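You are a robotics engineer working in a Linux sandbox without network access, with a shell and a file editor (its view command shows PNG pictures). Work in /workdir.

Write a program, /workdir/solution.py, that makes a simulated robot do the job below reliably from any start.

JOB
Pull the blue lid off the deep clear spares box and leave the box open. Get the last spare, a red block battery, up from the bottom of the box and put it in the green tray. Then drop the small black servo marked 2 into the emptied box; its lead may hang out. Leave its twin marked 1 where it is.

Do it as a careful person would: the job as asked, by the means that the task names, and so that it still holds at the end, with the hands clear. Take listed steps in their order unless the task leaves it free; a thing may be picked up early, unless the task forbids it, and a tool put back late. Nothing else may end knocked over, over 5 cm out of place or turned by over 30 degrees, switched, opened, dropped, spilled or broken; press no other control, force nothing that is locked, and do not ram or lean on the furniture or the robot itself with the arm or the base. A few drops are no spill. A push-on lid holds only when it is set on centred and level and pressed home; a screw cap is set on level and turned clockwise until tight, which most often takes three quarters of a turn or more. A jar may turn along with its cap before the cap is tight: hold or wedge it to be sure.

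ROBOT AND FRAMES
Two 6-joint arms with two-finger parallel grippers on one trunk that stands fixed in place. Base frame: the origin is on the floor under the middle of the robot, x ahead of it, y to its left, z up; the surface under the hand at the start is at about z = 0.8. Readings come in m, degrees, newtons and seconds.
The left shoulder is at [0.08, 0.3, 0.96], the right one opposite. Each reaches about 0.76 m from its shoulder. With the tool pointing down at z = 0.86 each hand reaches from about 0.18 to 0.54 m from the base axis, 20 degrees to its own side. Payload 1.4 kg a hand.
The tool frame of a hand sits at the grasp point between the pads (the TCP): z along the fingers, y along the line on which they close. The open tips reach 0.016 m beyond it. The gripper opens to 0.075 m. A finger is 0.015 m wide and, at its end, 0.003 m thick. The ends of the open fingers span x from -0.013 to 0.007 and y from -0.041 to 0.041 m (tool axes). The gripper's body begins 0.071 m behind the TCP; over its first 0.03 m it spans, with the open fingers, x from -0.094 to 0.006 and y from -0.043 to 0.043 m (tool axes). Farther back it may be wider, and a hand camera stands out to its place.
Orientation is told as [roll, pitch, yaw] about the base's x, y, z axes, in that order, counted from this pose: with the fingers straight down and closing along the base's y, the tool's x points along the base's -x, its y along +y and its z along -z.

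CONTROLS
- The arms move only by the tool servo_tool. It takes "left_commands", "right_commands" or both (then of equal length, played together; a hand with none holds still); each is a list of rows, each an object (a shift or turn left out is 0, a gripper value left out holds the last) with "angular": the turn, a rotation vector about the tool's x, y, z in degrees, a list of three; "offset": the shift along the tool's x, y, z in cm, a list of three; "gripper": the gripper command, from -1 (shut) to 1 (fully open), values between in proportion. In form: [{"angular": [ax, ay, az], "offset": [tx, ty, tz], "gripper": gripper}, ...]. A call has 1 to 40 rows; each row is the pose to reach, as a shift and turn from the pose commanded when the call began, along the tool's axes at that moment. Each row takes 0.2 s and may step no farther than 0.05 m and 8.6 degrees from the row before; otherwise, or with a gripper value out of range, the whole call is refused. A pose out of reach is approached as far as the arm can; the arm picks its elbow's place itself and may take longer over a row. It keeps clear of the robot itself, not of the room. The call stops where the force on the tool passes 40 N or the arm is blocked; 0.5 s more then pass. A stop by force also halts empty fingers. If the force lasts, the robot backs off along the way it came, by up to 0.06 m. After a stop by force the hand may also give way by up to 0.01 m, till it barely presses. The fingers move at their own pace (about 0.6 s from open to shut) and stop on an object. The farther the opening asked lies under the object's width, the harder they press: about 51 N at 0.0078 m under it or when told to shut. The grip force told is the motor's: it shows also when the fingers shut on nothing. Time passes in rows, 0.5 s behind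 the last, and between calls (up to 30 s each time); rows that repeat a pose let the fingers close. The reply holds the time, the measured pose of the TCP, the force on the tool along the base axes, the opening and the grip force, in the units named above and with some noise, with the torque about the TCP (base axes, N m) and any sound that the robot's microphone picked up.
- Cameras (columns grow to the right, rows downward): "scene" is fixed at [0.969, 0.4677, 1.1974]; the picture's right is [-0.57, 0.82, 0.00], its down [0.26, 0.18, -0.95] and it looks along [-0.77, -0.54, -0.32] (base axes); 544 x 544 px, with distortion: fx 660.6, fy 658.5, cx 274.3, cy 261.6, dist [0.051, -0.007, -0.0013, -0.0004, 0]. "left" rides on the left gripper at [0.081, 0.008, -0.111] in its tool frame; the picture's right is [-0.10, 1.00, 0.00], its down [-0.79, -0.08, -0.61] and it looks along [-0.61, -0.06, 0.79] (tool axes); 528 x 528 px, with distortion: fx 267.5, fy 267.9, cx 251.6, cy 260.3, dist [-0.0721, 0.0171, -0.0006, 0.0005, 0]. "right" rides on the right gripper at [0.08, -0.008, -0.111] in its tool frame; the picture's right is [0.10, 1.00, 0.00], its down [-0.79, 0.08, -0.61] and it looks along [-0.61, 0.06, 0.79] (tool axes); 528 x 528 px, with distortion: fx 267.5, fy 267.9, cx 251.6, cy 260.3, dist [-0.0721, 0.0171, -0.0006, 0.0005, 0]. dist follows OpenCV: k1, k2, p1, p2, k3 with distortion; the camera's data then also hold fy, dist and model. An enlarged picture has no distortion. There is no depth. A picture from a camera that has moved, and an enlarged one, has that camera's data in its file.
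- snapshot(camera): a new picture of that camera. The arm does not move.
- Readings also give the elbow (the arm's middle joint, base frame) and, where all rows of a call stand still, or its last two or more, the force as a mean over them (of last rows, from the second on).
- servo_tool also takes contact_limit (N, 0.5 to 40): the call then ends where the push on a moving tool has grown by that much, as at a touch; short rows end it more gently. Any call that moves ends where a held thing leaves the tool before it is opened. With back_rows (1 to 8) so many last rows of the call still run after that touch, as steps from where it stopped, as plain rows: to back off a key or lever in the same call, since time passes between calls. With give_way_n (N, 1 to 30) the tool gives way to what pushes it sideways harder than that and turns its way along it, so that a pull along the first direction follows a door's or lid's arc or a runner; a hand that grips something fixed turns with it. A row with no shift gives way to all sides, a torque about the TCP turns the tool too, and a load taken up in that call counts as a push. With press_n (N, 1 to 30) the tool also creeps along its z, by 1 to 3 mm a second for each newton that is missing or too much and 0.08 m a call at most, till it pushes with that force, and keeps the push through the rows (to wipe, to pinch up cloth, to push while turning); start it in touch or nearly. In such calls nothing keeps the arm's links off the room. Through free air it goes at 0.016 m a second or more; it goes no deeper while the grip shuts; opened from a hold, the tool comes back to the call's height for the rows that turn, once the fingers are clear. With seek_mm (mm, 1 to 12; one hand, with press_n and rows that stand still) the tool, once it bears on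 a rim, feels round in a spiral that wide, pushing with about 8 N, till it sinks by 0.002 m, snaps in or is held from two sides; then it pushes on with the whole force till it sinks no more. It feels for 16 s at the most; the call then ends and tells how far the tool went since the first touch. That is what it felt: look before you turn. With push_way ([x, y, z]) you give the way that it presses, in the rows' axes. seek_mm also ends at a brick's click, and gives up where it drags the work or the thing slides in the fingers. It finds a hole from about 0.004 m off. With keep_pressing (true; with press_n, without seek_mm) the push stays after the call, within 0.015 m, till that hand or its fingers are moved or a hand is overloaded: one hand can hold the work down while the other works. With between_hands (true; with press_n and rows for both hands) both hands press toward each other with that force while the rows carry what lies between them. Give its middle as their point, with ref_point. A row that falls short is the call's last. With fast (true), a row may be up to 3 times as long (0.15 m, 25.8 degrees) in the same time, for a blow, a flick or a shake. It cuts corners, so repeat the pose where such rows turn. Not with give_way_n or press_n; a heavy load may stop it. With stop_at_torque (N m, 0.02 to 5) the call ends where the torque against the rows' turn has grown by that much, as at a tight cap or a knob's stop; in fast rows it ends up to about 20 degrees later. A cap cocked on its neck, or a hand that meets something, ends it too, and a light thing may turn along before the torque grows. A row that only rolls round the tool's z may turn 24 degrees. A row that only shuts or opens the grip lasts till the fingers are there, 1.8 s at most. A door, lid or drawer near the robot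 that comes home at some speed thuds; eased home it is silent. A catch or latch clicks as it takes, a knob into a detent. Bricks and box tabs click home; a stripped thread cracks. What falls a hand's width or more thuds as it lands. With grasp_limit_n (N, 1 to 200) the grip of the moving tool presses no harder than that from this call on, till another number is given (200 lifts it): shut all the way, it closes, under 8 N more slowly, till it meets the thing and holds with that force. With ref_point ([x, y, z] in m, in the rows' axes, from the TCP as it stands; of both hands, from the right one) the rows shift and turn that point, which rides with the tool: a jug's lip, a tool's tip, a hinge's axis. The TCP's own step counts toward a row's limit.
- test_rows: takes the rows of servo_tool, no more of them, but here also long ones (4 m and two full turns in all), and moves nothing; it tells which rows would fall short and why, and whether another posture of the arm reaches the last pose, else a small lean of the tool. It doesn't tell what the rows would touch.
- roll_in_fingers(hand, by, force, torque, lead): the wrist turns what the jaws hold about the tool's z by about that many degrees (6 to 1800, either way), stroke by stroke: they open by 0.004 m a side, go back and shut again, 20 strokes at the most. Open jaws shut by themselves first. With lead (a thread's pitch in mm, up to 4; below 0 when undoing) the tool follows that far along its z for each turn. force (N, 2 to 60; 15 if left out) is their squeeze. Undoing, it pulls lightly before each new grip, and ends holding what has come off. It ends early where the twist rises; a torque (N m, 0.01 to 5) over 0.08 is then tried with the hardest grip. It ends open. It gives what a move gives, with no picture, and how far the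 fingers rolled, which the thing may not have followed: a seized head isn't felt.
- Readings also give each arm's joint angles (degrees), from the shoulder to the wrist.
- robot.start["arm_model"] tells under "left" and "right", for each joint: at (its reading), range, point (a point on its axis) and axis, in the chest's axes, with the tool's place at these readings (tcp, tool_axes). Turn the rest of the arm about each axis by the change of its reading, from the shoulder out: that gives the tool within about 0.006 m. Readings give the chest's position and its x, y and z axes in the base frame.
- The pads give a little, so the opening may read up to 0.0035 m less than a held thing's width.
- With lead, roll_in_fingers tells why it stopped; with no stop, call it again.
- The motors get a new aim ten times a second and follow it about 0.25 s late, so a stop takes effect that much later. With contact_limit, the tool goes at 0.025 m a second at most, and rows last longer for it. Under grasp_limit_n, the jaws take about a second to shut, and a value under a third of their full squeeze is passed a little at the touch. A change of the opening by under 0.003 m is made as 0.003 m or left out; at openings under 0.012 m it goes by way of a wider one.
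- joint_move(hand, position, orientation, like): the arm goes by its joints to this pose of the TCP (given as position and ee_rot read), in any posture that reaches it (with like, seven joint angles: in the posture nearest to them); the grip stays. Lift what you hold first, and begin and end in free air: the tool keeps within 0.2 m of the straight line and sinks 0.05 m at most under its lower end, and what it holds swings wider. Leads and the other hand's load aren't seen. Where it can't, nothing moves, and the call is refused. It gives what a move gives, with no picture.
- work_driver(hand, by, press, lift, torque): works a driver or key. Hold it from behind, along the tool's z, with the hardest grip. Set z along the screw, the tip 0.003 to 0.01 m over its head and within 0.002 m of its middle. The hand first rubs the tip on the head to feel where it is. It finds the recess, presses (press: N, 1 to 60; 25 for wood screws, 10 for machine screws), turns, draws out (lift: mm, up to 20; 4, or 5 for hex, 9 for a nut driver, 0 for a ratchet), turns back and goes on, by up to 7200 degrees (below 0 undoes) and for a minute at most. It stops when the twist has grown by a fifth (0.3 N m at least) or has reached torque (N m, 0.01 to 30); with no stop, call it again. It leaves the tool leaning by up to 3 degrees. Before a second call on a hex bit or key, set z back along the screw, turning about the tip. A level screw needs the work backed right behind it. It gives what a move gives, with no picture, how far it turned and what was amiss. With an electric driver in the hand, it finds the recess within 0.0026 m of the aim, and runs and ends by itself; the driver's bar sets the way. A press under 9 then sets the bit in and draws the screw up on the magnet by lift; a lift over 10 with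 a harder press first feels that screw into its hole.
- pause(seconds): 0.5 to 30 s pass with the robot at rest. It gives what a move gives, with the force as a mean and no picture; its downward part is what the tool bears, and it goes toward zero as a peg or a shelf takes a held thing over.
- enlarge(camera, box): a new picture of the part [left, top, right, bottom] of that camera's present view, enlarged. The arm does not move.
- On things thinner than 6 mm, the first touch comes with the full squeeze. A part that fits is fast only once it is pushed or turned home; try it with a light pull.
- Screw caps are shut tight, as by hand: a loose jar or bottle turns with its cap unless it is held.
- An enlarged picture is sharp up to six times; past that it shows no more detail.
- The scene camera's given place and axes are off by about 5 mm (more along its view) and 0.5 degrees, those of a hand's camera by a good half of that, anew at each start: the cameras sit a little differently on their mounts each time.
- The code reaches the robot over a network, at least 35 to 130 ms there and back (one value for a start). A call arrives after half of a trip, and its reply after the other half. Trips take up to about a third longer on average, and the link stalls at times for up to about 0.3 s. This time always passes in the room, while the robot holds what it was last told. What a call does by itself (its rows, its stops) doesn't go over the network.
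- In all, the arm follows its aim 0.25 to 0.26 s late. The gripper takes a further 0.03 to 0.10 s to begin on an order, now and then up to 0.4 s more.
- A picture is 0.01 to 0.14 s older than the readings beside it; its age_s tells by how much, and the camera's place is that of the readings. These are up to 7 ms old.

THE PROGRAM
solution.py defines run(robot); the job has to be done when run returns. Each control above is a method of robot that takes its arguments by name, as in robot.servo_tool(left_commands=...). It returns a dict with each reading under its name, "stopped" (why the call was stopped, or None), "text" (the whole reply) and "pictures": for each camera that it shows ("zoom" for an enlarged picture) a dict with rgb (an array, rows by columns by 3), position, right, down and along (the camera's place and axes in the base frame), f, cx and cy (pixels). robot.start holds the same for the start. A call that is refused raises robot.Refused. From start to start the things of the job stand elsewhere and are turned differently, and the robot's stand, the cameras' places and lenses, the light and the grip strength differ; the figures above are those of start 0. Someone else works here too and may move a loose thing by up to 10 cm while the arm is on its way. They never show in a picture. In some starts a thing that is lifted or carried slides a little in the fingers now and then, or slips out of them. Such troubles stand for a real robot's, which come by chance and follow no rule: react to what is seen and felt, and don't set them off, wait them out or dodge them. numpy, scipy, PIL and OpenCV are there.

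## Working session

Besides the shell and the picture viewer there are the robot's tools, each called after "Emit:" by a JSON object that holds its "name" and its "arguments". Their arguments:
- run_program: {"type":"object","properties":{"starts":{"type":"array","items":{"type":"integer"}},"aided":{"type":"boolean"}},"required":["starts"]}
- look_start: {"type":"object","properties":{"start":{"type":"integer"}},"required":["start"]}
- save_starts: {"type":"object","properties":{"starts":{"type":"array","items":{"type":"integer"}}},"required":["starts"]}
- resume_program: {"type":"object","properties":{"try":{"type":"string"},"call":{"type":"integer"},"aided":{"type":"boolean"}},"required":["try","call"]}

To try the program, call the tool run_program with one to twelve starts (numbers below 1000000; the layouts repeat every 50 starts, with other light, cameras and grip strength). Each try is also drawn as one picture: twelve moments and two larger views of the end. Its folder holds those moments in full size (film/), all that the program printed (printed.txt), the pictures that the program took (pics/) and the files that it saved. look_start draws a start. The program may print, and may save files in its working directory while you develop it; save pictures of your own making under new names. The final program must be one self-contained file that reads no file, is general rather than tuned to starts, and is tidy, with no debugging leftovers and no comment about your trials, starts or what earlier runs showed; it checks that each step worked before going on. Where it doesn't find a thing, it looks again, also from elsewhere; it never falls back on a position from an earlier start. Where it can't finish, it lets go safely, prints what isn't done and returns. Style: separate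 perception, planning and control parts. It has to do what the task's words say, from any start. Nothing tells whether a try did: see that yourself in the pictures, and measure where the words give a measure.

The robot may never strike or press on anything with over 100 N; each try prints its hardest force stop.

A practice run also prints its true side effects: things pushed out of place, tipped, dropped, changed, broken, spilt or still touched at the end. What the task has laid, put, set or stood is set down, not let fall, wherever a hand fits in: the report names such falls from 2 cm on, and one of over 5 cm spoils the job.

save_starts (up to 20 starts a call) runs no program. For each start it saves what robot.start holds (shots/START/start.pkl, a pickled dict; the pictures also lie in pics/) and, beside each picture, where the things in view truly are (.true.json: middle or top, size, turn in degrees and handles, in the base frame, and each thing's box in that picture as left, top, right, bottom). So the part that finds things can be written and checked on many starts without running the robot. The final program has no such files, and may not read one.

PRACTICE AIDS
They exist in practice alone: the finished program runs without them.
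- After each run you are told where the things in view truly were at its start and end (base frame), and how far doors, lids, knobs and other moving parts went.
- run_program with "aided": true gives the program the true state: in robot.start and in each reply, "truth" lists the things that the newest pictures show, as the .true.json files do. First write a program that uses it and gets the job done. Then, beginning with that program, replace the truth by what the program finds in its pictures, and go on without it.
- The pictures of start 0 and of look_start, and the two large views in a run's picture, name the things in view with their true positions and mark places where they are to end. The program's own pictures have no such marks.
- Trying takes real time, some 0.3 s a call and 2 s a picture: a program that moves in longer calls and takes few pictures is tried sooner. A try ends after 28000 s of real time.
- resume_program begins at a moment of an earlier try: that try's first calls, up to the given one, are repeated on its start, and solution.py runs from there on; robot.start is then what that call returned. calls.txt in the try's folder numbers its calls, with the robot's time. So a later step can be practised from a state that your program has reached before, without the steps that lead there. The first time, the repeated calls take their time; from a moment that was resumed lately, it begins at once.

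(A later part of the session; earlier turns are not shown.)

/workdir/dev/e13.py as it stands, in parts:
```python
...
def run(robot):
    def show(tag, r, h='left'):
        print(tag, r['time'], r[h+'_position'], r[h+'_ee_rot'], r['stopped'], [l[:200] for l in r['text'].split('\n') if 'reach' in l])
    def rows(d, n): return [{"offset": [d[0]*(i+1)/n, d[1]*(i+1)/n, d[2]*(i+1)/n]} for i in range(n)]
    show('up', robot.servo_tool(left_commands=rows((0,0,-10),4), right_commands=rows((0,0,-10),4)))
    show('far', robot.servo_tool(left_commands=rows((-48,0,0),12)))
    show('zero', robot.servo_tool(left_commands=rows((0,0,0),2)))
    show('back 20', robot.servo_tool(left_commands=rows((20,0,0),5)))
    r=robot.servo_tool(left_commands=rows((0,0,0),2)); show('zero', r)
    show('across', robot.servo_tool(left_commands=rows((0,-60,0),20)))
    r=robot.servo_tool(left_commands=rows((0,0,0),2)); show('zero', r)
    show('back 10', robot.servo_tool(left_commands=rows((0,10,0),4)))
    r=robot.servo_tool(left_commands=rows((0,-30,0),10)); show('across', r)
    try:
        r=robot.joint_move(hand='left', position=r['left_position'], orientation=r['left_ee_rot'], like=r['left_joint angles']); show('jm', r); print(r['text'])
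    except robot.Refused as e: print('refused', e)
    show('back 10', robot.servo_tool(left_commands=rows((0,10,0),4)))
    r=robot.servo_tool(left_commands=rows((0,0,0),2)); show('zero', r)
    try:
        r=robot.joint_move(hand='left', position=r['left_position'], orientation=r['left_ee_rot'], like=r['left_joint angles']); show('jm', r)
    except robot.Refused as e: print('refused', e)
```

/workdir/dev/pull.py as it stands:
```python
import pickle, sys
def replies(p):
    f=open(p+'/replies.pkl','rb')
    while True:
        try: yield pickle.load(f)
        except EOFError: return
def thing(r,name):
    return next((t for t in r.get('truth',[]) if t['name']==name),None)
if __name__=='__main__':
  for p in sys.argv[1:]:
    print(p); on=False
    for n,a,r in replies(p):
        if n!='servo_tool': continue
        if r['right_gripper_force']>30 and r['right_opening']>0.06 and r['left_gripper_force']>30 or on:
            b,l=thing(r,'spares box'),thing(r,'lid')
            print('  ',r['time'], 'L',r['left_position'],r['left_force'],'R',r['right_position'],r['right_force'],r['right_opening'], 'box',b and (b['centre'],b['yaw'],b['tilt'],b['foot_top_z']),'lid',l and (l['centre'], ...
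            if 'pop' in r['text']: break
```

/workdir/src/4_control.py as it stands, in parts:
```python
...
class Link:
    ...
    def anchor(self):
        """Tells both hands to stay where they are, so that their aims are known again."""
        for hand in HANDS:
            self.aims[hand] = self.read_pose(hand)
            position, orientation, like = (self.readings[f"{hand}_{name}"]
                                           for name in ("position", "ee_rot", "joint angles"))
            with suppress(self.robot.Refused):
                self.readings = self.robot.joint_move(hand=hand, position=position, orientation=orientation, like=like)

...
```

Emit:
{"name": "run_program", "arguments": {"starts": [5,14,16,30,31,32], "aided": true}}

```text
start 5: the program ran to its end; ended at 410 s after 232 calls; force stops 0; side effects: none; picture: runs/034_start5/film.png
truly, at the start (base frame, m): spares box middle [0.43, -0.2, 0.83], turned -90.0 degrees; block battery middle [0.43, -0.23, 0.828], turned -90.0 degrees; passed parts tray top [0.377, 0.026, 0.803], turned 50.0 degrees; number two micro servo middle [0.685, -0.002, 0.806], turned -39.0 degrees; lid middle [0.43, -0.2, 0.859], turned -90.0 degrees; brass standoff middle [0.597, 0.283, 0.802], turned -50.0 degrees; servo holder middle [0.635, 0.36, 0.808], turned -90.0 degrees; small nylon gear middle [0.63, 0.22, 0.804], turned -90.0 degrees; passed parts tray middle [0.377, 0.026, 0.811], turned 50.0 degrees; battery pack middle [0.635, 0.5, 0.829], turned -80.0 degrees; splitter board middle [0.615, -0.225, 0.804], turned -102.0 degrees; battery pack middle [0.608, 0.558, 0.807], turned -104.0 degrees; power bank middle [0.611, 0.037, 0.807], turned -84.0 degrees; big speed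 controller middle [0.685, 0.079, 0.805], turned -63.0 degrees; sweep button middle [0.766, 0.315, 0.83], slid to -0.0 (shut 0.0, open 0.002); cable tie middle [0.616, -0.085, 0.802], turned 91.0 degrees
truly, at the end (base frame, m): spares box middle [0.441, -0.167, 0.83], turned -94.0 degrees; block battery middle [0.376, 0.024, 0.828], turned -139.0 degrees; passed parts tray top [0.377, 0.026, 0.803], turned 50.0 degrees; number two micro servo middle [0.458, -0.173, 0.811], turned -8.0 degrees; servo lead middle [0.467, -0.219, 0.842]; wire offcut middle [0.6, -0.411, 0.801], turned -80.0 degrees; number two servo shaft middle [0.465, -0.157, 0.809], turned to 20.0 degrees (shut -90.0, open 90.0); number two servo plug middle [0.543, -0.207, 0.807], turned -8.0 degrees; lid middle [0.516, 0.185, 0.808], turned -61.0 degrees; brass standoff middle [0.597, 0.283, 0.802], turned -50.0 degrees; splitter board middle [0.615, -0.225, 0.804], turned -102.0 degrees; soldering iron middle [0.723, -0.53, 0.84], turned -90.0 degrees; splitter board middle [0.69, -0.3, 0.804], turned -82.0 degrees; small nylon gear middle [0.63, 0.22, 0.804], turned -90.0 degrees; iron stand middle [0.73, -0.53, 0.825], turned -90.0 degrees; passed parts tray middle [0.377, 0.026, 0.811], turned 50.0 degrees
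truly, parts that move: sweep button slides from 0 (shut) to 2 (open) mm: -0 at the start, -0 to -0 on the way, -0 at the end; centre button slides from 0 (shut) to 2 (open) mm: -0 at the start, -0 to -0 on the way, -0 at the end; number two servo shaft turns from -90 (shut) to 90 (open) degrees: 20 at the start, 20 to 20 on the way, 20 at the end; big controller brake switch slides from 0 (shut) to 2 (open) mm: 0 at the start, 0 to 0 on the way, 0 at the end; number one servo shaft turns from -90 (shut) to 90 (open) degrees: -35 at the start, -35 to -35 on the way, -35 at the end
{'lid': 8, 'battery': 18, 'servo': 26}
Setback: left hand out of reach, approached as far as the arm can: row 1 (row 1: the arm can't take that pose from this posture; short by 0.0 m and 3.0 degrees).
Setback: stopped by sabotage.
Setback: stopped by sabotage.
Setback: stopped by sabotage.
The job is done.

start 14: the program ran to its end; ended at 533 s after 306 calls; force stops 0; side effects: none; picture: runs/034_start14/film.png
truly, at the start (base frame, m): spares box middle [0.43, -0.15, 0.83], turned -90.0 degrees; block battery middle [0.43, -0.18, 0.828], turned -90.0 degrees; passed parts tray top [0.449, 0.2, 0.803], turned 169.0 degrees; number two micro servo middle [0.685, 0.048, 0.806], turned -39.0 degrees; passed parts tray middle [0.449, 0.2, 0.811], turned 169.0 degrees; lid middle [0.43, -0.15, 0.859], turned -90.0 degrees; brass standoff middle [0.597, 0.333, 0.802], turned -50.0 degrees; wire offcut middle [0.6, -0.361, 0.801], turned -80.0 degrees; small nylon gear middle [0.63, 0.27, 0.804], turned -90.0 degrees; wire offcut middle [0.635, -0.381, 0.801], turned -30.0 degrees; splitter board middle [0.615, -0.175, 0.804], turned -102.0 degrees; servo holder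 middle [0.635, 0.41, 0.808], turned -90.0 degrees; splitter board middle [0.69, -0.25, 0.804], turned -82.0 degrees; power bank middle [0.611, 0.087, 0.807], turned -84.0 degrees; big speed controller middle [0.685, 0.129, 0.805], turned -63.0 degrees; cable tie middle [0.616, -0.035, 0.802], turned 91.0 degrees
truly, at the end (base frame, m): spares box middle [0.436, -0.114, 0.83], turned -92.0 degrees; block battery middle [0.445, 0.206, 0.817], turned 129.0 degrees; passed parts tray top [0.449, 0.2, 0.803], turned 169.0 degrees; number two micro servo middle [0.428, -0.115, 0.813], turned 3.0 degrees; lid middle [0.523, 0.36, 0.811], turned -38.0 degrees; servo lead middle [0.454, -0.171, 0.833]; passed parts tray middle [0.449, 0.2, 0.811], turned 169.0 degrees; wire offcut middle [0.635, -0.381, 0.801], turned -30.0 degrees; number two servo shaft middle [0.432, -0.099, 0.808], turned to 18.4 degrees (shut -90.0, open 90.0); number two servo plug middle [0.518, -0.129, 0.802], turned 8.0 degrees; small nylon gear middle [0.63, 0.27, 0.804], turned -90.0 degrees; soldering iron middle [0.723, -0.48, 0.84], turned -90.0 degrees; splitter board middle [0.615, -0.175, 0.804], turned -102.0 degrees; splitter board middle [0.69, -0.25, 0.804], turned -82.0 degrees; iron cord middle [0.691, -0.582, 0.808]; iron stand middle [0.73, -0.48, 0.825], turned -90.0 degrees
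truly, parts that move: number two servo shaft turns from -90 (shut) to 90 (open) degrees: 20 at the start, 18.4 to 20 on the way, 18.4 at the end; big controller brake switch slides from 0 (shut) to 2 (open) mm: 0 at the start, 0 to 0 on the way, 0 at the end; sweep button slides from 0 (shut) to 2 (open) mm: -0 at the start, -0 to -0 on the way, -0 at the end; centre button slides from 0 (shut) to 2 (open) mm: -0 at the start, -0 to -0 on the way, -0 at the end; pulse knob turns from 0 (shut) to 270 (open) degrees: 67.5 at the start, 67.5 to 67.5 on the way, 67.5 at the end; tester power switch turns from 0 (shut) to 24 (open) degrees: -0 at the start, -0 to -0 on the way, -0 at the end; number one servo shaft turns from -90 (shut) to 90 (open) degrees: -35 at the start, -35 to -35 on the way, -35 at the end
{'lid': 12, 'battery': 14, 'servo': 24}
Setback: sabotage: box lost.
Setback: stopped by sabotage.
Setback: stopped by sabotage.
Setback: stopped by sabotage.
Setback: stopped in row 6 (right hand): the held thing left the tool; the commanded pose is now the measured one.
The job is done.

start 16: the program ran to its end; ended at 334 s after 194 calls; force stops 0; side effects: block battery was dropped, not set down; block battery was let fall 10 cm into its place; picture: runs/034_start16/film.png
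truly, at the start (base frame, m): spares box middle [0.43, -0.2, 0.83], turned -90.0 degrees; block battery middle [0.43, -0.23, 0.828], turned -90.0 degrees; passed parts tray top [0.461, 0.08, 0.803], turned 166.0 degrees; number two micro servo middle [0.685, -0.002, 0.806], turned -39.0 degrees; lid middle [0.43, -0.2, 0.859], turned -90.0 degrees; brass standoff middle [0.597, 0.283, 0.802], turned -50.0 degrees; passed parts tray middle [0.461, 0.08, 0.811], turned 166.0 degrees; servo holder middle [0.635, 0.36, 0.808], turned -90.0 degrees; small nylon gear middle [0.63, 0.22, 0.804], turned -90.0 degrees; battery pack middle [0.635, 0.5, 0.829], turned -80.0 degrees; splitter board middle [0.615, -0.225, 0.804], turned -102.0 degrees; battery pack middle [0.608, 0.558, 0.807], turned -104.0 degrees; power bank middle [0.611, 0.037, 0.807], turned -84.0 degrees; big speed controller middle [0.685, 0.079, 0.805], turned -63.0 degrees; sweep button middle [0.766, 0.315, 0.83], slid to -0.0 (shut 0.0, open 0.002); cable tie middle [0.616, -0.085, 0.802], turned 91.0 degrees
truly, at the end (base frame, m): spares box middle [0.428, -0.166, 0.83], turned -88.0 degrees; block battery middle [0.516, 0.101, 0.813], turned 170.0 degrees; passed parts tray top [0.464, 0.087, 0.803], turned 171.0 degrees; number two micro servo middle [0.418, -0.183, 0.814], turned 11.0 degrees; servo lead middle [0.453, -0.228, 0.84]; number two servo shaft middle [0.42, -0.168, 0.807], turned to 20.0 degrees (shut -90.0, open 90.0); wire offcut middle [0.6, -0.411, 0.801], turned -80.0 degrees; number two servo plug middle [0.509, -0.176, 0.802], turned 18.0 degrees; brass standoff middle [0.597, 0.283, 0.802], turned -50.0 degrees; battery pack middle [0.635, 0.5, 0.829], turned -80.0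 degrees; lid middle [0.563, 0.213, 0.808], turned -60.0 degrees; battery pack middle [0.608, 0.558, 0.807], turned -104.0 degrees; servo holder middle [0.635, 0.36, 0.808], turned -90.0 degrees; splitter board middle [0.615, -0.225, 0.804], turned -102.0 degrees; passed parts tray middle [0.464, 0.087, 0.811], turned 171.0 degrees; small nylon gear middle [0.63, 0.22, 0.804], turned -90.0 degrees
truly, parts that move: sweep button slides from 0 (shut) to 2 (open) mm: -0 at the start, -0 to -0 on the way, -0 at the end; centre button slides from 0 (shut) to 2 (open) mm: -0 at the start, -0 to -0 on the way, -0 at the end; number two servo shaft turns from -90 (shut) to 90 (open) degrees: 20 at the start, 20 to 20 on the way, 20 at the end; pulse knob turns from 0 (shut) to 270 (open) degrees: 67.5 at the start, 67.5 to 67.5 on the way, 67.5 at the end; parts scale tare button slides from 0 (shut) to 2 (open) mm: -0 at the start, -0 to -0 on the way, -0 at the end; big controller brake switch slides from 0 (shut) to 2 (open) mm: 0 at the start, 0 to 0 on the way, 0 at the end; number one servo shaft turns from -90 (shut) to 90 (open) degrees: -35 at the start, -35 to -35 on the way, -35 at the end
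{'lid': 20, 'battery': 23, 'servo': 28}
Setback: sabotage: box lost.
Setback: stopped by sabotage.
Setback: stopped by sabotage.
Setback: stopped by sabotage.
The job is done.

start 30: the program ran to its end; ended at 501 s after 272 calls; force stops 0; side effects: none; picture: runs/034_start30/film.png
truly, at the start (base frame, m): spares box middle [0.43, -0.15, 0.83], turned -90.0 degrees; passed parts tray top [0.42, 0.249, 0.803], turned 118.0 degrees; number two micro servo middle [0.685, 0.048, 0.806], turned -39.0 degrees; passed parts tray middle [0.42, 0.249, 0.811], turned 118.0 degrees; lid middle [0.43, -0.15, 0.859], turned -90.0 degrees; brass standoff middle [0.597, 0.333, 0.802], turned -50.0 degrees; wire offcut middle [0.6, -0.361, 0.801], turned -80.0 degrees; small nylon gear middle [0.63, 0.27, 0.804], turned -90.0 degrees; splitter board middle [0.615, -0.175, 0.804], turned -102.0 degrees; splitter board middle [0.69, -0.25, 0.804], turned -82.0 degrees; power bank middle [0.611, 0.087, 0.807], turned -84.0 degrees; big speed controller middle [0.685, 0.129, 0.805], turned -63.0 degrees; battery pack middle [0.635, 0.55, 0.829], turned -80.0 degrees; cable tie middle [0.616, -0.035, 0.802], turned 91.0 degrees; motor wire middle [0.671, 0.089, 0.803]; motor wire middle [0.677, 0.091, 0.804]
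truly, at the end (base frame, m): spares box middle [0.432, -0.118, 0.83], turned -88.0 degrees; block battery middle [0.418, 0.25, 0.813], turned -22.0 degrees; passed parts tray top [0.42, 0.249, 0.803], turned 118.0 degrees; number two micro servo middle [0.437, -0.107, 0.812], turned 4.0 degrees; passed parts tray middle [0.42, 0.249, 0.811], turned 118.0 degrees; lid middle [0.589, 0.297, 0.808], turned -59.0 degrees; servo lead middle [0.469, -0.167, 0.842]; number two servo shaft middle [0.442, -0.091, 0.808], turned to 20.0 degrees (shut -90.0, open 90.0); number two servo plug middle [0.533, -0.134, 0.806], turned 12.0 degrees; soldering iron middle [0.723, -0.48, 0.84], turned -90.0 degrees; splitter board middle [0.615, -0.175, 0.804], turned -102.0 degrees; iron cord middle [0.691, -0.582, 0.808]; splitter board middle [0.69, -0.25, 0.804], turned -82.0 degrees; power bank middle [0.613, 0.088, 0.807], turned -84.0 degrees; iron stand middle [0.73, -0.48, 0.825], turned -90.0 degrees
truly, parts that move: pulse knob turns from 0 (shut) to 270 (open) degrees: 67.5 at the start, 67.5 to 67.5 on the way, 67.5 at the end; sweep button slides from 0 (shut) to 2 (open) mm: -0 at the start, -0 to -0 on the way, -0 at the end; number two servo shaft turns from -90 (shut) to 90 (open) degrees: 20 at the start, 20 to 20 on the way, 20 at the end; centre button slides from 0 (shut) to 2 (open) mm: -0 at the start, -0 to -0 on the way, -0 at the end; tester power switch turns from 0 (shut) to 24 (open) degrees: -0 at the start, -0 to -0 on the way, -0 at the end; big controller brake switch slides from 0 (shut) to 2 (open) mm: 0 at the start, 0 to 0 on the way, 0 at the end; number one servo shaft turns from -90 (shut) to 90 (open) degrees: -35 at the start, -35 to -35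 on the way, -35 at the end
{'lid': 4, 'battery': 22, 'servo': 8}
Setback: sabotage: box lost.
Setback: stopped by sabotage.
Setback: stopped by sabotage.
Setback: stopped by sabotage.
The job is done.

start 31: the program ran to its end; ended at 491 s after 270 calls; force stops 0; side effects: none; picture: runs/034_start31/film.png
truly, at the start (base frame, m): spares box middle [0.43, -0.1, 0.83], turned -90.0 degrees; block battery middle [0.43, -0.13, 0.828], turned -90.0 degrees; passed parts tray top [0.412, 0.133, 0.803], turned -18.0 degrees; number two micro servo middle [0.685, 0.098, 0.806], turned -39.0 degrees; passed parts tray middle [0.412, 0.133, 0.811], turned -18.0 degrees; lid middle [0.43, -0.1, 0.859], turned -90.0 degrees; wire offcut middle [0.6, -0.311, 0.801], turned -80.0 degrees; brass standoff middle [0.597, 0.383, 0.802], turned -50.0 degrees; small nylon gear middle [0.63, 0.32, 0.804], turned -90.0 degrees; power bank middle [0.611, 0.137, 0.807], turned -84.0 degrees; splitter board middle [0.615, -0.125, 0.804], turned -102.0 degrees; servo holder middle [0.635, 0.46, 0.808], turned -90.0 degrees; splitter board middle [0.69, -0.2, 0.804], turned -82.0 degrees; big speed controller middle [0.685, 0.179, 0.805], turned -63.0 degrees; motor wire middle [0.671, 0.139, 0.803]; capacitor wire middle [0.683, 0.156, 0.802]
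truly, at the end (base frame, m): spares box middle [0.432, -0.055, 0.83], turned -90.0 degrees; block battery middle [0.41, 0.135, 0.813], turned -8.0 degrees; passed parts tray top [0.412, 0.133, 0.803], turned -18.0 degrees; number two micro servo middle [0.428, -0.056, 0.812], turned 5.0 degrees; lid middle [0.544, -0.247, 0.808], turned -120.0 degrees; brass standoff middle [0.597, 0.383, 0.802], turned -50.0 degrees; servo lead middle [0.456, -0.112, 0.833]; passed parts tray middle [0.412, 0.133, 0.811], turned -18.0 degrees; servo holder middle [0.635, 0.46, 0.808], turned -90.0 degrees; soldering iron middle [0.723, -0.43, 0.84], turned -90.0 degrees; small nylon gear middle [0.63, 0.32, 0.804], turned -90.0 degrees; iron cord middle [0.691, -0.532, 0.808]; number two servo shaft middle [0.432, -0.04, 0.808], turned to 20.1 degrees (shut -90.0, open 90.0); number two servo plug middle [0.518, -0.068, 0.802], turned 13.0 degrees; iron stand middle [0.73, -0.43, 0.825], turned -90.0 degrees; splitter board middle [0.615, -0.125, 0.804], turned -102.0 degrees
truly, parts that move: number two servo shaft turns from -90 (shut) to 90 (open) degrees: 20 at the start, 20 to 20.1 on the way, 20.1 at the end; big controller brake switch slides from 0 (shut) to 2 (open) mm: 0 at the start, 0 to 0 on the way, -0 at the end; number one servo shaft turns from -90 (shut) to 90 (open) degrees: -35 at the start, -35 to -35 on the way, -35 at the end
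{'lid': 2, 'battery': 18, 'servo': 13}
Setback: sabotage: box lost.
Setback: stopped by sabotage.
Setback: stopped by sabotage.
Setback: stopped by sabotage.
The job is done.

start 32: the program crashed; ended at 703 s after 505 calls; force stops 0; side effects: block battery was dropped, not set down; block battery was let fall 10 cm into its place; picture: runs/034_start32/film.png
truly, at the start (base frame, m): spares box middle [0.43, -0.15, 0.83], turned -90.0 degrees; block battery middle [0.43, -0.18, 0.828], turned -90.0 degrees; passed parts tray top [0.42, 0.231, 0.803], turned -86.0 degrees; number two micro servo middle [0.685, 0.048, 0.806], turned -39.0 degrees; passed parts tray middle [0.42, 0.231, 0.811], turned -86.0 degrees; lid middle [0.43, -0.15, 0.859], turned -90.0 degrees; brass standoff middle [0.597, 0.333, 0.802], turned -50.0 degrees; wire offcut middle [0.6, -0.361, 0.801], turned -80.0 degrees; small nylon gear middle [0.63, 0.27, 0.804], turned -90.0 degrees; splitter board middle [0.615, -0.175, 0.804], turned -102.0 degrees; servo holder middle [0.635, 0.41, 0.808], turned -90.0 degrees; splitter board middle [0.69, -0.25, 0.804], turned -82.0 degrees; power bank middle [0.611, 0.087, 0.807], turned -84.0 degrees; cable tie middle [0.616, -0.035, 0.802], turned 91.0 degrees; big speed controller middle [0.685, 0.129, 0.805], turned -63.0 degrees; battery pack middle [0.635, 0.55, 0.829], turned -80.0 degrees
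truly, at the end (base frame, m): spares box middle [0.431, -0.12, 0.83], turned -88.0 degrees; block battery middle [0.614, 0.044, 0.823], turned -106.0 degrees; passed parts tray top [0.42, 0.231, 0.803], turned -86.0 degrees; number two micro servo middle [0.685, 0.048, 0.806], turned -39.0 degrees; pliers middle [0.67, -0.738, 0.808], turned -10.0 degrees; cross screwdriver middle [0.69, -0.795, 0.815], turned 2.0 degrees; iron cord middle [0.691, -0.582, 0.808]; passed parts tray middle [0.42, 0.231, 0.811], turned -86.0 degrees; sponge middle [0.825, -0.68, 0.816]; brass standoff middle [0.597, 0.333, 0.802], turned -50.0 degrees; servo holder middle [0.635, 0.41, 0.808], turned -90.0 degrees; heat dial middle [0.882, -0.565, 0.825], turned to 0.0 degrees (shut 0.0, open 270.0); battery pack middle [0.608, 0.608, 0.807], turned -104.0 degrees; small nylon gear middle [0.63, 0.27, 0.804], turned -90.0 degrees; soldering station switch middle [0.886, -0.518, 0.83], turned to -0.0 degrees (shut 0.0, open 24.0); bench cleaner bottle middle [0.94, -0.75, 0.912], turned -102.0 degrees
truly, parts that move: number two servo shaft turns from -90 (shut) to 90 (open) degrees: 20 at the start, 20 to 20 on the way, 20 at the end; sweep button slides from 0 (shut) to 2 (open) mm: -0 at the start, -0 to -0 on the way, -0 at the end; big controller brake switch slides from 0 (shut) to 2 (open) mm: 0 at the start, 0 to 0 on the way, 0 at the end; heat dial turns from 0 (shut) to 270 (open) degrees: 0 at the start, 0 to 0 on the way, 0 at the end; bench cleaner bottle trigger turns from 0 (shut) to 20 (open) degrees: -0 at the start, -0 to -0 on the way, -0 at the end; soldering station switch turns from 0 (shut) to 24 (open) degrees: -0 at the start, -0 to -0 on the way, -0 at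 the end
{'lid': 7, 'battery': 20, 'servo': 11}
Setback: sabotage: box lost.
Setback: stopped by sabotage.
Setback: the fingers have missed the lid.
Setback: stopped by sabotage.
Setback: the battery is not to be seen.
Setback: the battery is not to be seen.
Setback: the battery is not to be seen.
Setback: the battery is not to be seen.
Setback: the battery is not to be seen.
Setback: the battery is not to be seen.
Traceback (most recent call last):
  File "solution.py", line 1846, in run
    while steps and job.persist(steps[0][0]):
                    ~~~~~~~~~~~^^^^^^^^^^^^^
  File "solution.py", line 1574, in persist
    step()
    ~~~~^^
  File "solution.py", line 1768, in move_battery
    self.take_battery()
    ~~~~~~~~~~~~~~~~~^^
  File "solution.py", line 1780, in take_battery
    self.eyes.find(self.planner.battery_grasp().hand, "battery", 0.22)
                   ~~~~~~~~~~~~~~~~~~~~~~~~~~^^
  File "solution.py", line 1191, in battery_grasp
    note(f"battery costs {np.sort(costs)[:3]} {grasps[np.argmin(costs)].pose[0]} z {grasps[np.argmin(costs)].pose[1][:, 2]}")  # DEV
                                                      ~~~~~~~~~^^^^^^^
ValueError: attempt to get argmin of an empty sequence
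```

```bash
cd /workdir && grep -v "^label\|^box score\|^picture\|^fit" runs/034_start5/log.txt | awk '/^hold/{on=1} on' | cut -c1-230 | sed -n 1,34p; echo; grep -v "^label\|^box score\|^picture\|^fit" runs/034_start14/log.txt | grep -B12 -A12 "TROUBLE stopped in row 6" | cut -c1-200
```

```text
hold 0.0609 0.0004
61.1 r [ 0.4241 -0.262   0.8179] F=[0.3, -1.1, -0.2] op=0.0738 gf=45.5 q=[-14.  40. 103.  45.  55.  74.]  
62.1 r [ 0.4241 -0.2626  0.8175] F=[-1.2, -1.0, -0.2] op=0.0738 gf=45.3 q=[-14.  40. 103.  45.  55.  74.]  
66.9 l [ 0.4692 -0.0175  0.9343] F=[0.7, -0.8, -0.4] op=0.0302 gf=0.1 q=[ 32.  37.  71.  41.  69. -23.]  
69.0 l [ 0.3815 -0.1802  0.9191] F=[-7.0, 9.9, -0.8] op=0.0302 gf=0.2 q=[ 49.  46.  63.  32.  62. -29.]  
70.4 l [ 0.3807 -0.2063  0.8883] F=[-4.0, 5.3, -0.7] op=0.0302 gf=0.1 q=[ 51.  53.  58.  30.  63. -28.]  
71.4 l [ 0.3822 -0.2071  0.8902] F=[-2.0, 2.8, -1.1] op=0.0302 gf=0.1 q=[ 51.  53.  58.  29.  63. -27.]  
73.6 l [ 0.3857 -0.2119  0.881 ] F=[-1.5, 0.7, 3.0] op=0.0302 gf=0.1 q=[ 51.  53.  60.  25.  63. -28.]  
75.6 l [ 0.3839 -0.2121  0.8808] F=[-3.0, 3.3, 2.2] op=0.0108 gf=50.3 q=[ 51.  53.  60.  25.  62. -28.]  
76.8 r [ 0.4247 -0.2634  0.8172] F=[-1.7, 0.5, 3.4] op=0.0738 gf=45.1 q=[-14.  40. 103.  44.  55.  74.]  
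77.9 l [ 0.3844 -0.2118  0.8808] F=[-8.3, 9.7, 0.3] op=0.0108 gf=50.0 q=[ 51.  53.  60.  25.  62. -28.]  
78.9 l [ 0.3836 -0.2122  0.8813] F=[-2.1, 3.3, 0.5] op=0.0108 gf=50.5 q=[ 51.  53.  60.  25.  62. -28.]  
79.9 l [ 0.3836 -0.2119  0.8814] F=[-3.1, 4.4, -1.3] op=0.0108 gf=49.5 q=[ 51.  53.  60.  26.  62. -28.]  
81.0 l [ 0.3836 -0.2114  0.8823] F=[-2.5, 2.3, -0.4] op=0.0108 gf=50.2 q=[ 51.  54.  59.  26.  62. -28.]  
82.0 l [ 0.3835 -0.2108  0.8824] F=[-2.9, 2.9, -2.4] op=0.0108 gf=49.8 q=[ 51.  54.  59.  27.  62. -28.]  
83.0 l [ 0.3831 -0.2097  0.8836] F=[-3.3, 2.5, -3.5] op=0.0108 gf=50.1 q=[ 51.  54.  58.  28.  62. -28.]  
84.0 l [ 0.3821 -0.2089  0.8853] F=[-3.2, 5.1, -2.5] op=0.0108 gf=49.5 q=[ 51.  54.  58.  29.  62. -28.]  
85.0 l [ 0.3818 -0.2081  0.8866] F=[-2.9, 3.3, -4.0] op=0.0108 gf=49.9 q=[ 51.  54.  57.  30.  63. -28.]  
86.2 l [ 0.3814 -0.2069  0.8886] F=[-5.0, 5.1, -3.0] op=0.0108 gf=50.0 q=[ 51.  54.  56.  32.  63. -28.]  
88.0 r [ 0.4218 -0.2586  0.8169] F=[-1.9, 1.6, 3.2] op=0.075 gf=0.1 q=[-14.  40. 104.  44.  54.  74.]  
89.0 r [ 0.4218 -0.263   0.8165] F=[-3.2, 3.5, 2.2] op=0.075 gf=0.2 q=[-15.  41. 103.  45.  54.  73.]  
91.7 r [ 0.4238 -0.2699  0.8164] F=[-4.0, -0.3, 3.0] op=0.0 gf=34.5 q=[-16.  41. 103.  45.  55.  73.]  
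95.2 l [ 0.384  -0.2021  0.8843] F=[3.5, -0.8, 3.6] op=0.0108 gf=49.9 q=[ 51.  52.  60.  28.  63. -27.]  
96.8 TROUBLE left hand out of reach, approached as far as the arm can: row 1 (row 1: the arm can't take that pose from this posture; short by 0.0 m and 3.0 degrees)
100.1 l [ 0.3843 -0.2005  0.9063] F=[0.3, -0.7, -1.8] op=0.0298 gf=0.1 q=[ 51.  51.  57.  32.  63. -27.]  
101.1 r [ 0.4251 -0.2737  0.8172] F=[-0.3, -0.5, -0.6] op=0.0 gf=34.7 q=[-16.  41. 103.  45.  55.  73.]  
103.3 r [ 0.4285 -0.2748  0.818 ] F=[0.6, -0.2, 0.3] op=0.075 gf=0.2 q=[-16.  41. 103.  44.  54.  73.]  
108.5 r [ 0.423  -0.319   0.8248] F=[-3.6, 1.4, 0.1] op=0.075 gf=0.1 q=[-15.  32. 104.  45.  77.  77.]  
110.6 r [ 0.4232 -0.3193  0.8246] F=[-1.7, 1.2, 0.7] op=0.064 gf=0.0 q=[-15.  32. 104.  45.  78.  77.]  
113.6 r [ 0.4226 -0.3191  0.9088] F=[-2.2, 1.7, -2.7] op=0.064 gf=0.0 q=[-15.  25.  94.  63.  77.  77.]  
SETBACK left hand out of reach, approached as far as the arm can: row 1 (row 1: the arm can't take that pose from this posture; short by 0.0 m and 3.0 degrees)
114.6 l [ 0.3842 -0.1999  0.9077] F=[0.7, -0.9, -2.1] op=0.0298 gf=0.0 q=[ 51.  51.  57.  33.  63. -27.]  
115.7 r [ 0.4229 -0.3187  0.9095] F=[2.5, -0.8, -1.1] op=0.064 gf=0.0 q=[-15.  25.  94.  63.  77.  77.]  
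120.3 l [0.4303 0.3306 0.961 ] F=[8.4, 0.6, 1.7] op=0.075 gf=0.1 q=[-7. 17. 88. 59. 84. -9.]  

431.9 l [ 0.5001 -0.0323  0.9437] F=[-5.8, 3.3, -1.8] op=0.0749 gf=0.1 q=[36. 50. 43. 59. 89. -1.]  
servo grasp left 0.038 cost 4.23 tilt 34.0 skew 1 slope -1 q [38. 63. 50. 34. 97. 13.]
servo grasp left 0.048 cost 5.19 tilt 34.0 skew 1 slope -1 q [38. 64. 47. 36. 97. 13.]
servo grasp right 0.038 cost 4.01 tilt 22.0 skew 1 slope 4 q [ 27.  59.  52.  52. 104.  49.]
servo grasp right 0.048 cost 5.02 tilt 22.0 skew 1 slope 4 q [ 27.  60.  50.  53. 104.  49.]
439.0 l [0.3323 0.4194 0.9711] F=[3.1, 1.7, 0.9] op=0.0749 gf=0.0 q=[-25.   6. 100.  67.  87.  -5.]  
443.7 r [ 0.5378 -0.0562  0.8818] F=[-6.3, -3.1, 0.0] op=0.038 gf=0.0 q=[ 27.  56.  44.  63. 102.  52.]  
445.3 r [ 0.5419 -0.0606  0.8374] F=[-0.1, 0.8, 0.9] op=0.038 gf=0.1 q=[ 27.  57.  52.  55. 103.  51.]  
446.2 r [ 0.5404 -0.06    0.8338] F=[-6.0, -3.2, 0.4] op=0.038 gf=0.0 q=[ 27.  58.  51.  55. 103.  51.]  
447.2 r [ 0.5433 -0.0593  0.835 ] F=[-5.9, -3.6, -0.1] op=0.038 gf=0.0 q=[ 27.  58.  51.  55. 103.  51.]  
449.1 r [ 0.542  -0.0593  0.8189] F=[-2.2, -0.9, 2.1] op=0.038 gf=0.1 q=[ 27.  59.  53.  52. 103.  51.]  
451.1 r [ 0.5422 -0.0596  0.8192] F=[-2.5, -0.5, 3.0] op=0.0274 gf=58.0 q=[ 27.  59.  53.  52. 103.  51.]  
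453.0 TROUBLE stopped in row 6 (right hand): the held thing left the tool; the commanded pose is now the measured one
SETBACK stopped in row 6 (right hand): the held thing left the tool; the commanded pose is now the measured one
456.2 r [ 0.542  -0.0591  0.861 ] F=[-6.6, -2.7, -1.6] op=0.0 gf=44.5 q=[ 27.  58.  45.  61. 103.  51.]  
458.4 r [ 0.5368 -0.0627  0.9076] F=[5.3, 3.0, -0.3] op=0.0 gf=44.2 q=[ 27.  60.  31.  74. 103.  51.]  
462.4 r [ 0.4437 -0.1062  0.9382] F=[4.2, 2.7, 1.6] op=0.0749 gf=0.0 q=[27. 37. 65. 69. 89.  3.]  
cases [[ 0.5342 -0.0758  0.81  ]]
467.2 r [ 0.3294 -0.4189  0.9712] F=[3.3, -1.7, 1.0] op=0.0749 gf=0.1 q=[-24.   4. 101.  64.  88.  -1.]  
472.5 l [ 0.5042 -0.042   0.9484] F=[-5.3, 3.8, -0.3] op=0.0749 gf=0.0 q=[36. 54. 36. 63. 89. -0.]  
475.9 l [0.5033 0.0052 0.951 ] F=[6.2, -3.9, 1.2] op=0.0749 gf=0.1 q=[ 28.  43.  56.  56.  67. -34.]  
479.3 l [ 0.4015 -0.0894  0.9552] F=[1.0, -1.0, -1.6] op=0.0749 gf=0.1 q=[48. 39. 61. 53. 88. -0.]  
482.4 l [ 0.492  -0.0419  0.9438] F=[-3.3, 3.4, -0.5] op=0.0749 gf=0.2 q=[37. 50. 44. 59. 88. -1.]  
servo grasp left 0.038 cost 4.44 tilt 32.0 skew 2 slope -5 q [38. 65. 44. 39. 97. 21.]
servo grasp left 0.048 cost 5.35 tilt 34.0 skew 1 slope -6 q [38. 63. 48. 35. 97. 20.]
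```

```bash
cd /workdir && python3 - <<'E'
import sys; sys.path.insert(0,'dev')
from pull import *
def ctx(p,h,times):
    rs=[(n,r) for n,a,r in replies(p) if n in('servo_tool','joint_move')]
    for i,(n,r) in enumerate(rs):
        if r['time'] in times:
            for n,q in rs[i-3:i+2]: print(n,q['time'],q[h+'_position'],q[h+'_ee_rot'],q[h+'_force'],q[h+'_opening'],q[h+'_gripper_force'],q[h+'_joint angles'],[l[50:] for l in q['text'].split('\n') if 'out of' in l])
            print()
ctx('runs/021_start1','right',(70.9,106.3,254.6)); ctx('runs/034_start5','left',(96.8,))
E
grep -h TROUBLE runs/034*/log.txt | sort | uniq -c | sort -rn | head -30 | cut -c1-150
```

```text
servo_tool 61.5 [0.433, -0.2696, 0.8104] [0.8, 32.2, -92.2] [1.6, -8.2, 6.3] 0.0751 0.1 [-14.6, 40.5, 0.0, 102.5, 43.7, 58.4, 75.9] []
servo_tool 66.2 [0.4347, -0.2703, 0.8104] [0.8, 31.5, -92.7] [-3.2, -4.9, 6.5] 0.0429 11.6 [-14.5, 40.2, 0.0, 102.5, 43.5, 59.1, 76.8] []
servo_tool 68.3 [0.4354, -0.2718, 0.8105] [0.9, 31.3, -92.9] [1.2, -6.7, 7.4] 0.0352 11.3 [-14.6, 40.2, 0.0, 102.5, 43.4, 59.3, 76.9] []
servo_tool 70.9 [0.4339, -0.2763, 0.8119] [0.4, 31.1, -93.5] [-0.5, 0.3, 0.8] 0.0747 0.1 [-15.3, 40.0, 0.0, 102.4, 44.2, 59.5, 76.6] ["arm can: row 1 (row 1: the arm can't take that pose from this posture; short by 0.0 m and 3.0 degrees)"]
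servo_tool 72.5 [0.4279, -0.2885, 0.8145] [1.3, 31.6, -92.9] [-3.3, 2.3, 0.9] 0.0747 0.0 [-17.5, 39.3, 0.0, 103.1, 44.9, 59.2, 73.7] []

servo_tool 101.0 [0.4569, -0.2548, 0.8126] [2.1, 30.1, -87.2] [2.8, -7.6, -0.8] 0.0 45.2 [-10.9, 43.9, 0.0, 94.3, 47.3, 60.3, 75.4] []
servo_tool 102.8 [0.4568, -0.2545, 0.8126] [2.1, 30.1, -87.1] [2.5, -7.1, -0.5] 0.0 45.2 [-10.8, 43.9, 0.0, 94.3, 47.3, 60.3, 75.4] []
servo_tool 104.7 [0.4567, -0.2542, 0.8125] [2.1, 30.1, -87.1] [2.0, -6.8, -1.9] 0.0 45.0 [-10.8, 43.9, 0.0, 94.3, 47.3, 60.3, 75.4] []
servo_tool 106.3 [0.4583, -0.2559, 0.8132] [2.4, 30.0, -87.1] [0.7, -1.1, -0.1] 0.0751 0.1 [-11.0, 43.9, 0.0, 94.0, 47.3, 60.4, 75.4] ["arm can: row 1 (row 1: the arm can't take that pose from this posture; short by 0.0 m and 4.0 degrees)"]
servo_tool 108.0 [0.4489, -0.2621, 0.8144] [1.4, 30.2, -87.1] [-3.0, 1.5, 1.5] 0.0751 0.1 [-12.1, 43.3, 0.0, 95.1, 48.7, 60.5, 73.6] []

servo_tool 246.2 [0.4481, -0.2256, 0.8152] [1.7, 29.9, -87.0] [-4.0, 1.0, 0.8] 0.0747 0.0 [-6.8, 40.9, 0.0, 98.9, 43.9, 60.3, 79.7] []
servo_tool 250.7 [0.4501, -0.2359, 0.8125] [1.3, 28.5, -88.2] [1.9, -5.8, 1.6] 0.0385 13.6 [-7.9, 41.2, 0.0, 98.2, 44.4, 61.7, 79.7] []
servo_tool 252.5 [0.4501, -0.2367, 0.8125] [1.2, 28.5, -88.3] [-1.2, -4.3, -0.1] 0.0359 15.4 [-8.0, 41.2, 0.0, 98.2, 44.4, 61.7, 79.6] []
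servo_tool 254.6 [0.4511, -0.2405, 0.8125] [1.3, 28.2, -88.7] [0.4, -0.8, 0.1] 0.0751 0.1 [-8.4, 41.2, 0.0, 98.2, 44.4, 62.0, 79.7] ["arm can: row 1 (row 1: the arm can't take that pose from this posture; short by 0.0 m and 3.0 degrees)"]
servo_tool 256.6 [0.4494, -0.2602, 0.8183] [1.2, 27.5, -89.1] [-3.7, 1.9, 0.3] 0.0751 0.1 [-11.1, 40.7, 0.0, 97.1, 47.0, 62.8, 77.2] []

joint_move 92.5 [0.3919, -0.1928, 0.8837] [-2.8, -44.1, -86.2] [0.7, -1.2, -1.2] 0.0108 50.0 [50.7, 53.6, 0.0, 55.6, 34.0, 63.6, -27.8] []
joint_move 93.3 [0.3913, -0.1934, 0.8835] [-2.8, -44.1, -86.3] [-2.0, 1.4, -0.6] 0.0108 50.0 [50.8, 53.7, 0.0, 55.5, 34.0, 63.6, -27.8] []
servo_tool 95.2 [0.3926, -0.197, 0.8802] [-1.8, -46.6, -86.9] [3.5, -0.8, 3.6] 0.0108 49.9 [50.7, 52.4, 0.0, 60.0, 28.2, 62.9, -27.2] []
servo_tool 96.8 [0.3932, -0.1964, 0.88] [-1.9, -46.4, -86.7] [0.3, 0.1, -0.2] 0.0298 0.1 [50.6, 52.4, 0.0, 59.9, 28.4, 63.0, -27.1] ["rm can: row 1 (row 1: the arm can't take that pose from this posture; short by 0.0 m and 3.0 degrees)"]
joint_move 97.6 [0.3935, -0.1962, 0.88] [-1.9, -46.4, -86.7] [-0.3, 0.7, 0.1] 0.0298 0.1 [50.6, 52.4, 0.0, 59.9, 28.4, 63.0, -27.2] []

      1 96.8 TROUBLE left hand out of reach, approached as far as the arm can: row 1 (row 1: the arm can't take that pose from this posture; short by 
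      1 453.0 TROUBLE stopped in row 6 (right hand): the held thing left the tool; the commanded pose is now the measured one
      1 405.9 TROUBLE stopped by sabotage
      1 399.8 TROUBLE stopped by sabotage
      1 398.4 TROUBLE stopped by sabotage
      1 391.6 TROUBLE stopped by sabotage
      1 315.3 TROUBLE stopped by sabotage
      1 305.9 TROUBLE stopped by sabotage
      1 294.1 TROUBLE stopped by sabotage
      1 293.4 TROUBLE stopped by sabotage
      1 290.6 TROUBLE stopped by sabotage
      1 282.8 TROUBLE stopped by sabotage
      1 254.8 TROUBLE stopped by sabotage
      1 182.8 TROUBLE stopped by sabotage
      1 181.7 TROUBLE stopped by sabotage
      1 181.6 TROUBLE stopped by sabotage
      1 180.6 TROUBLE stopped by sabotage
      1 177.7 TROUBLE stopped by sabotage
      1 176.8 TROUBLE stopped by sabotage
```

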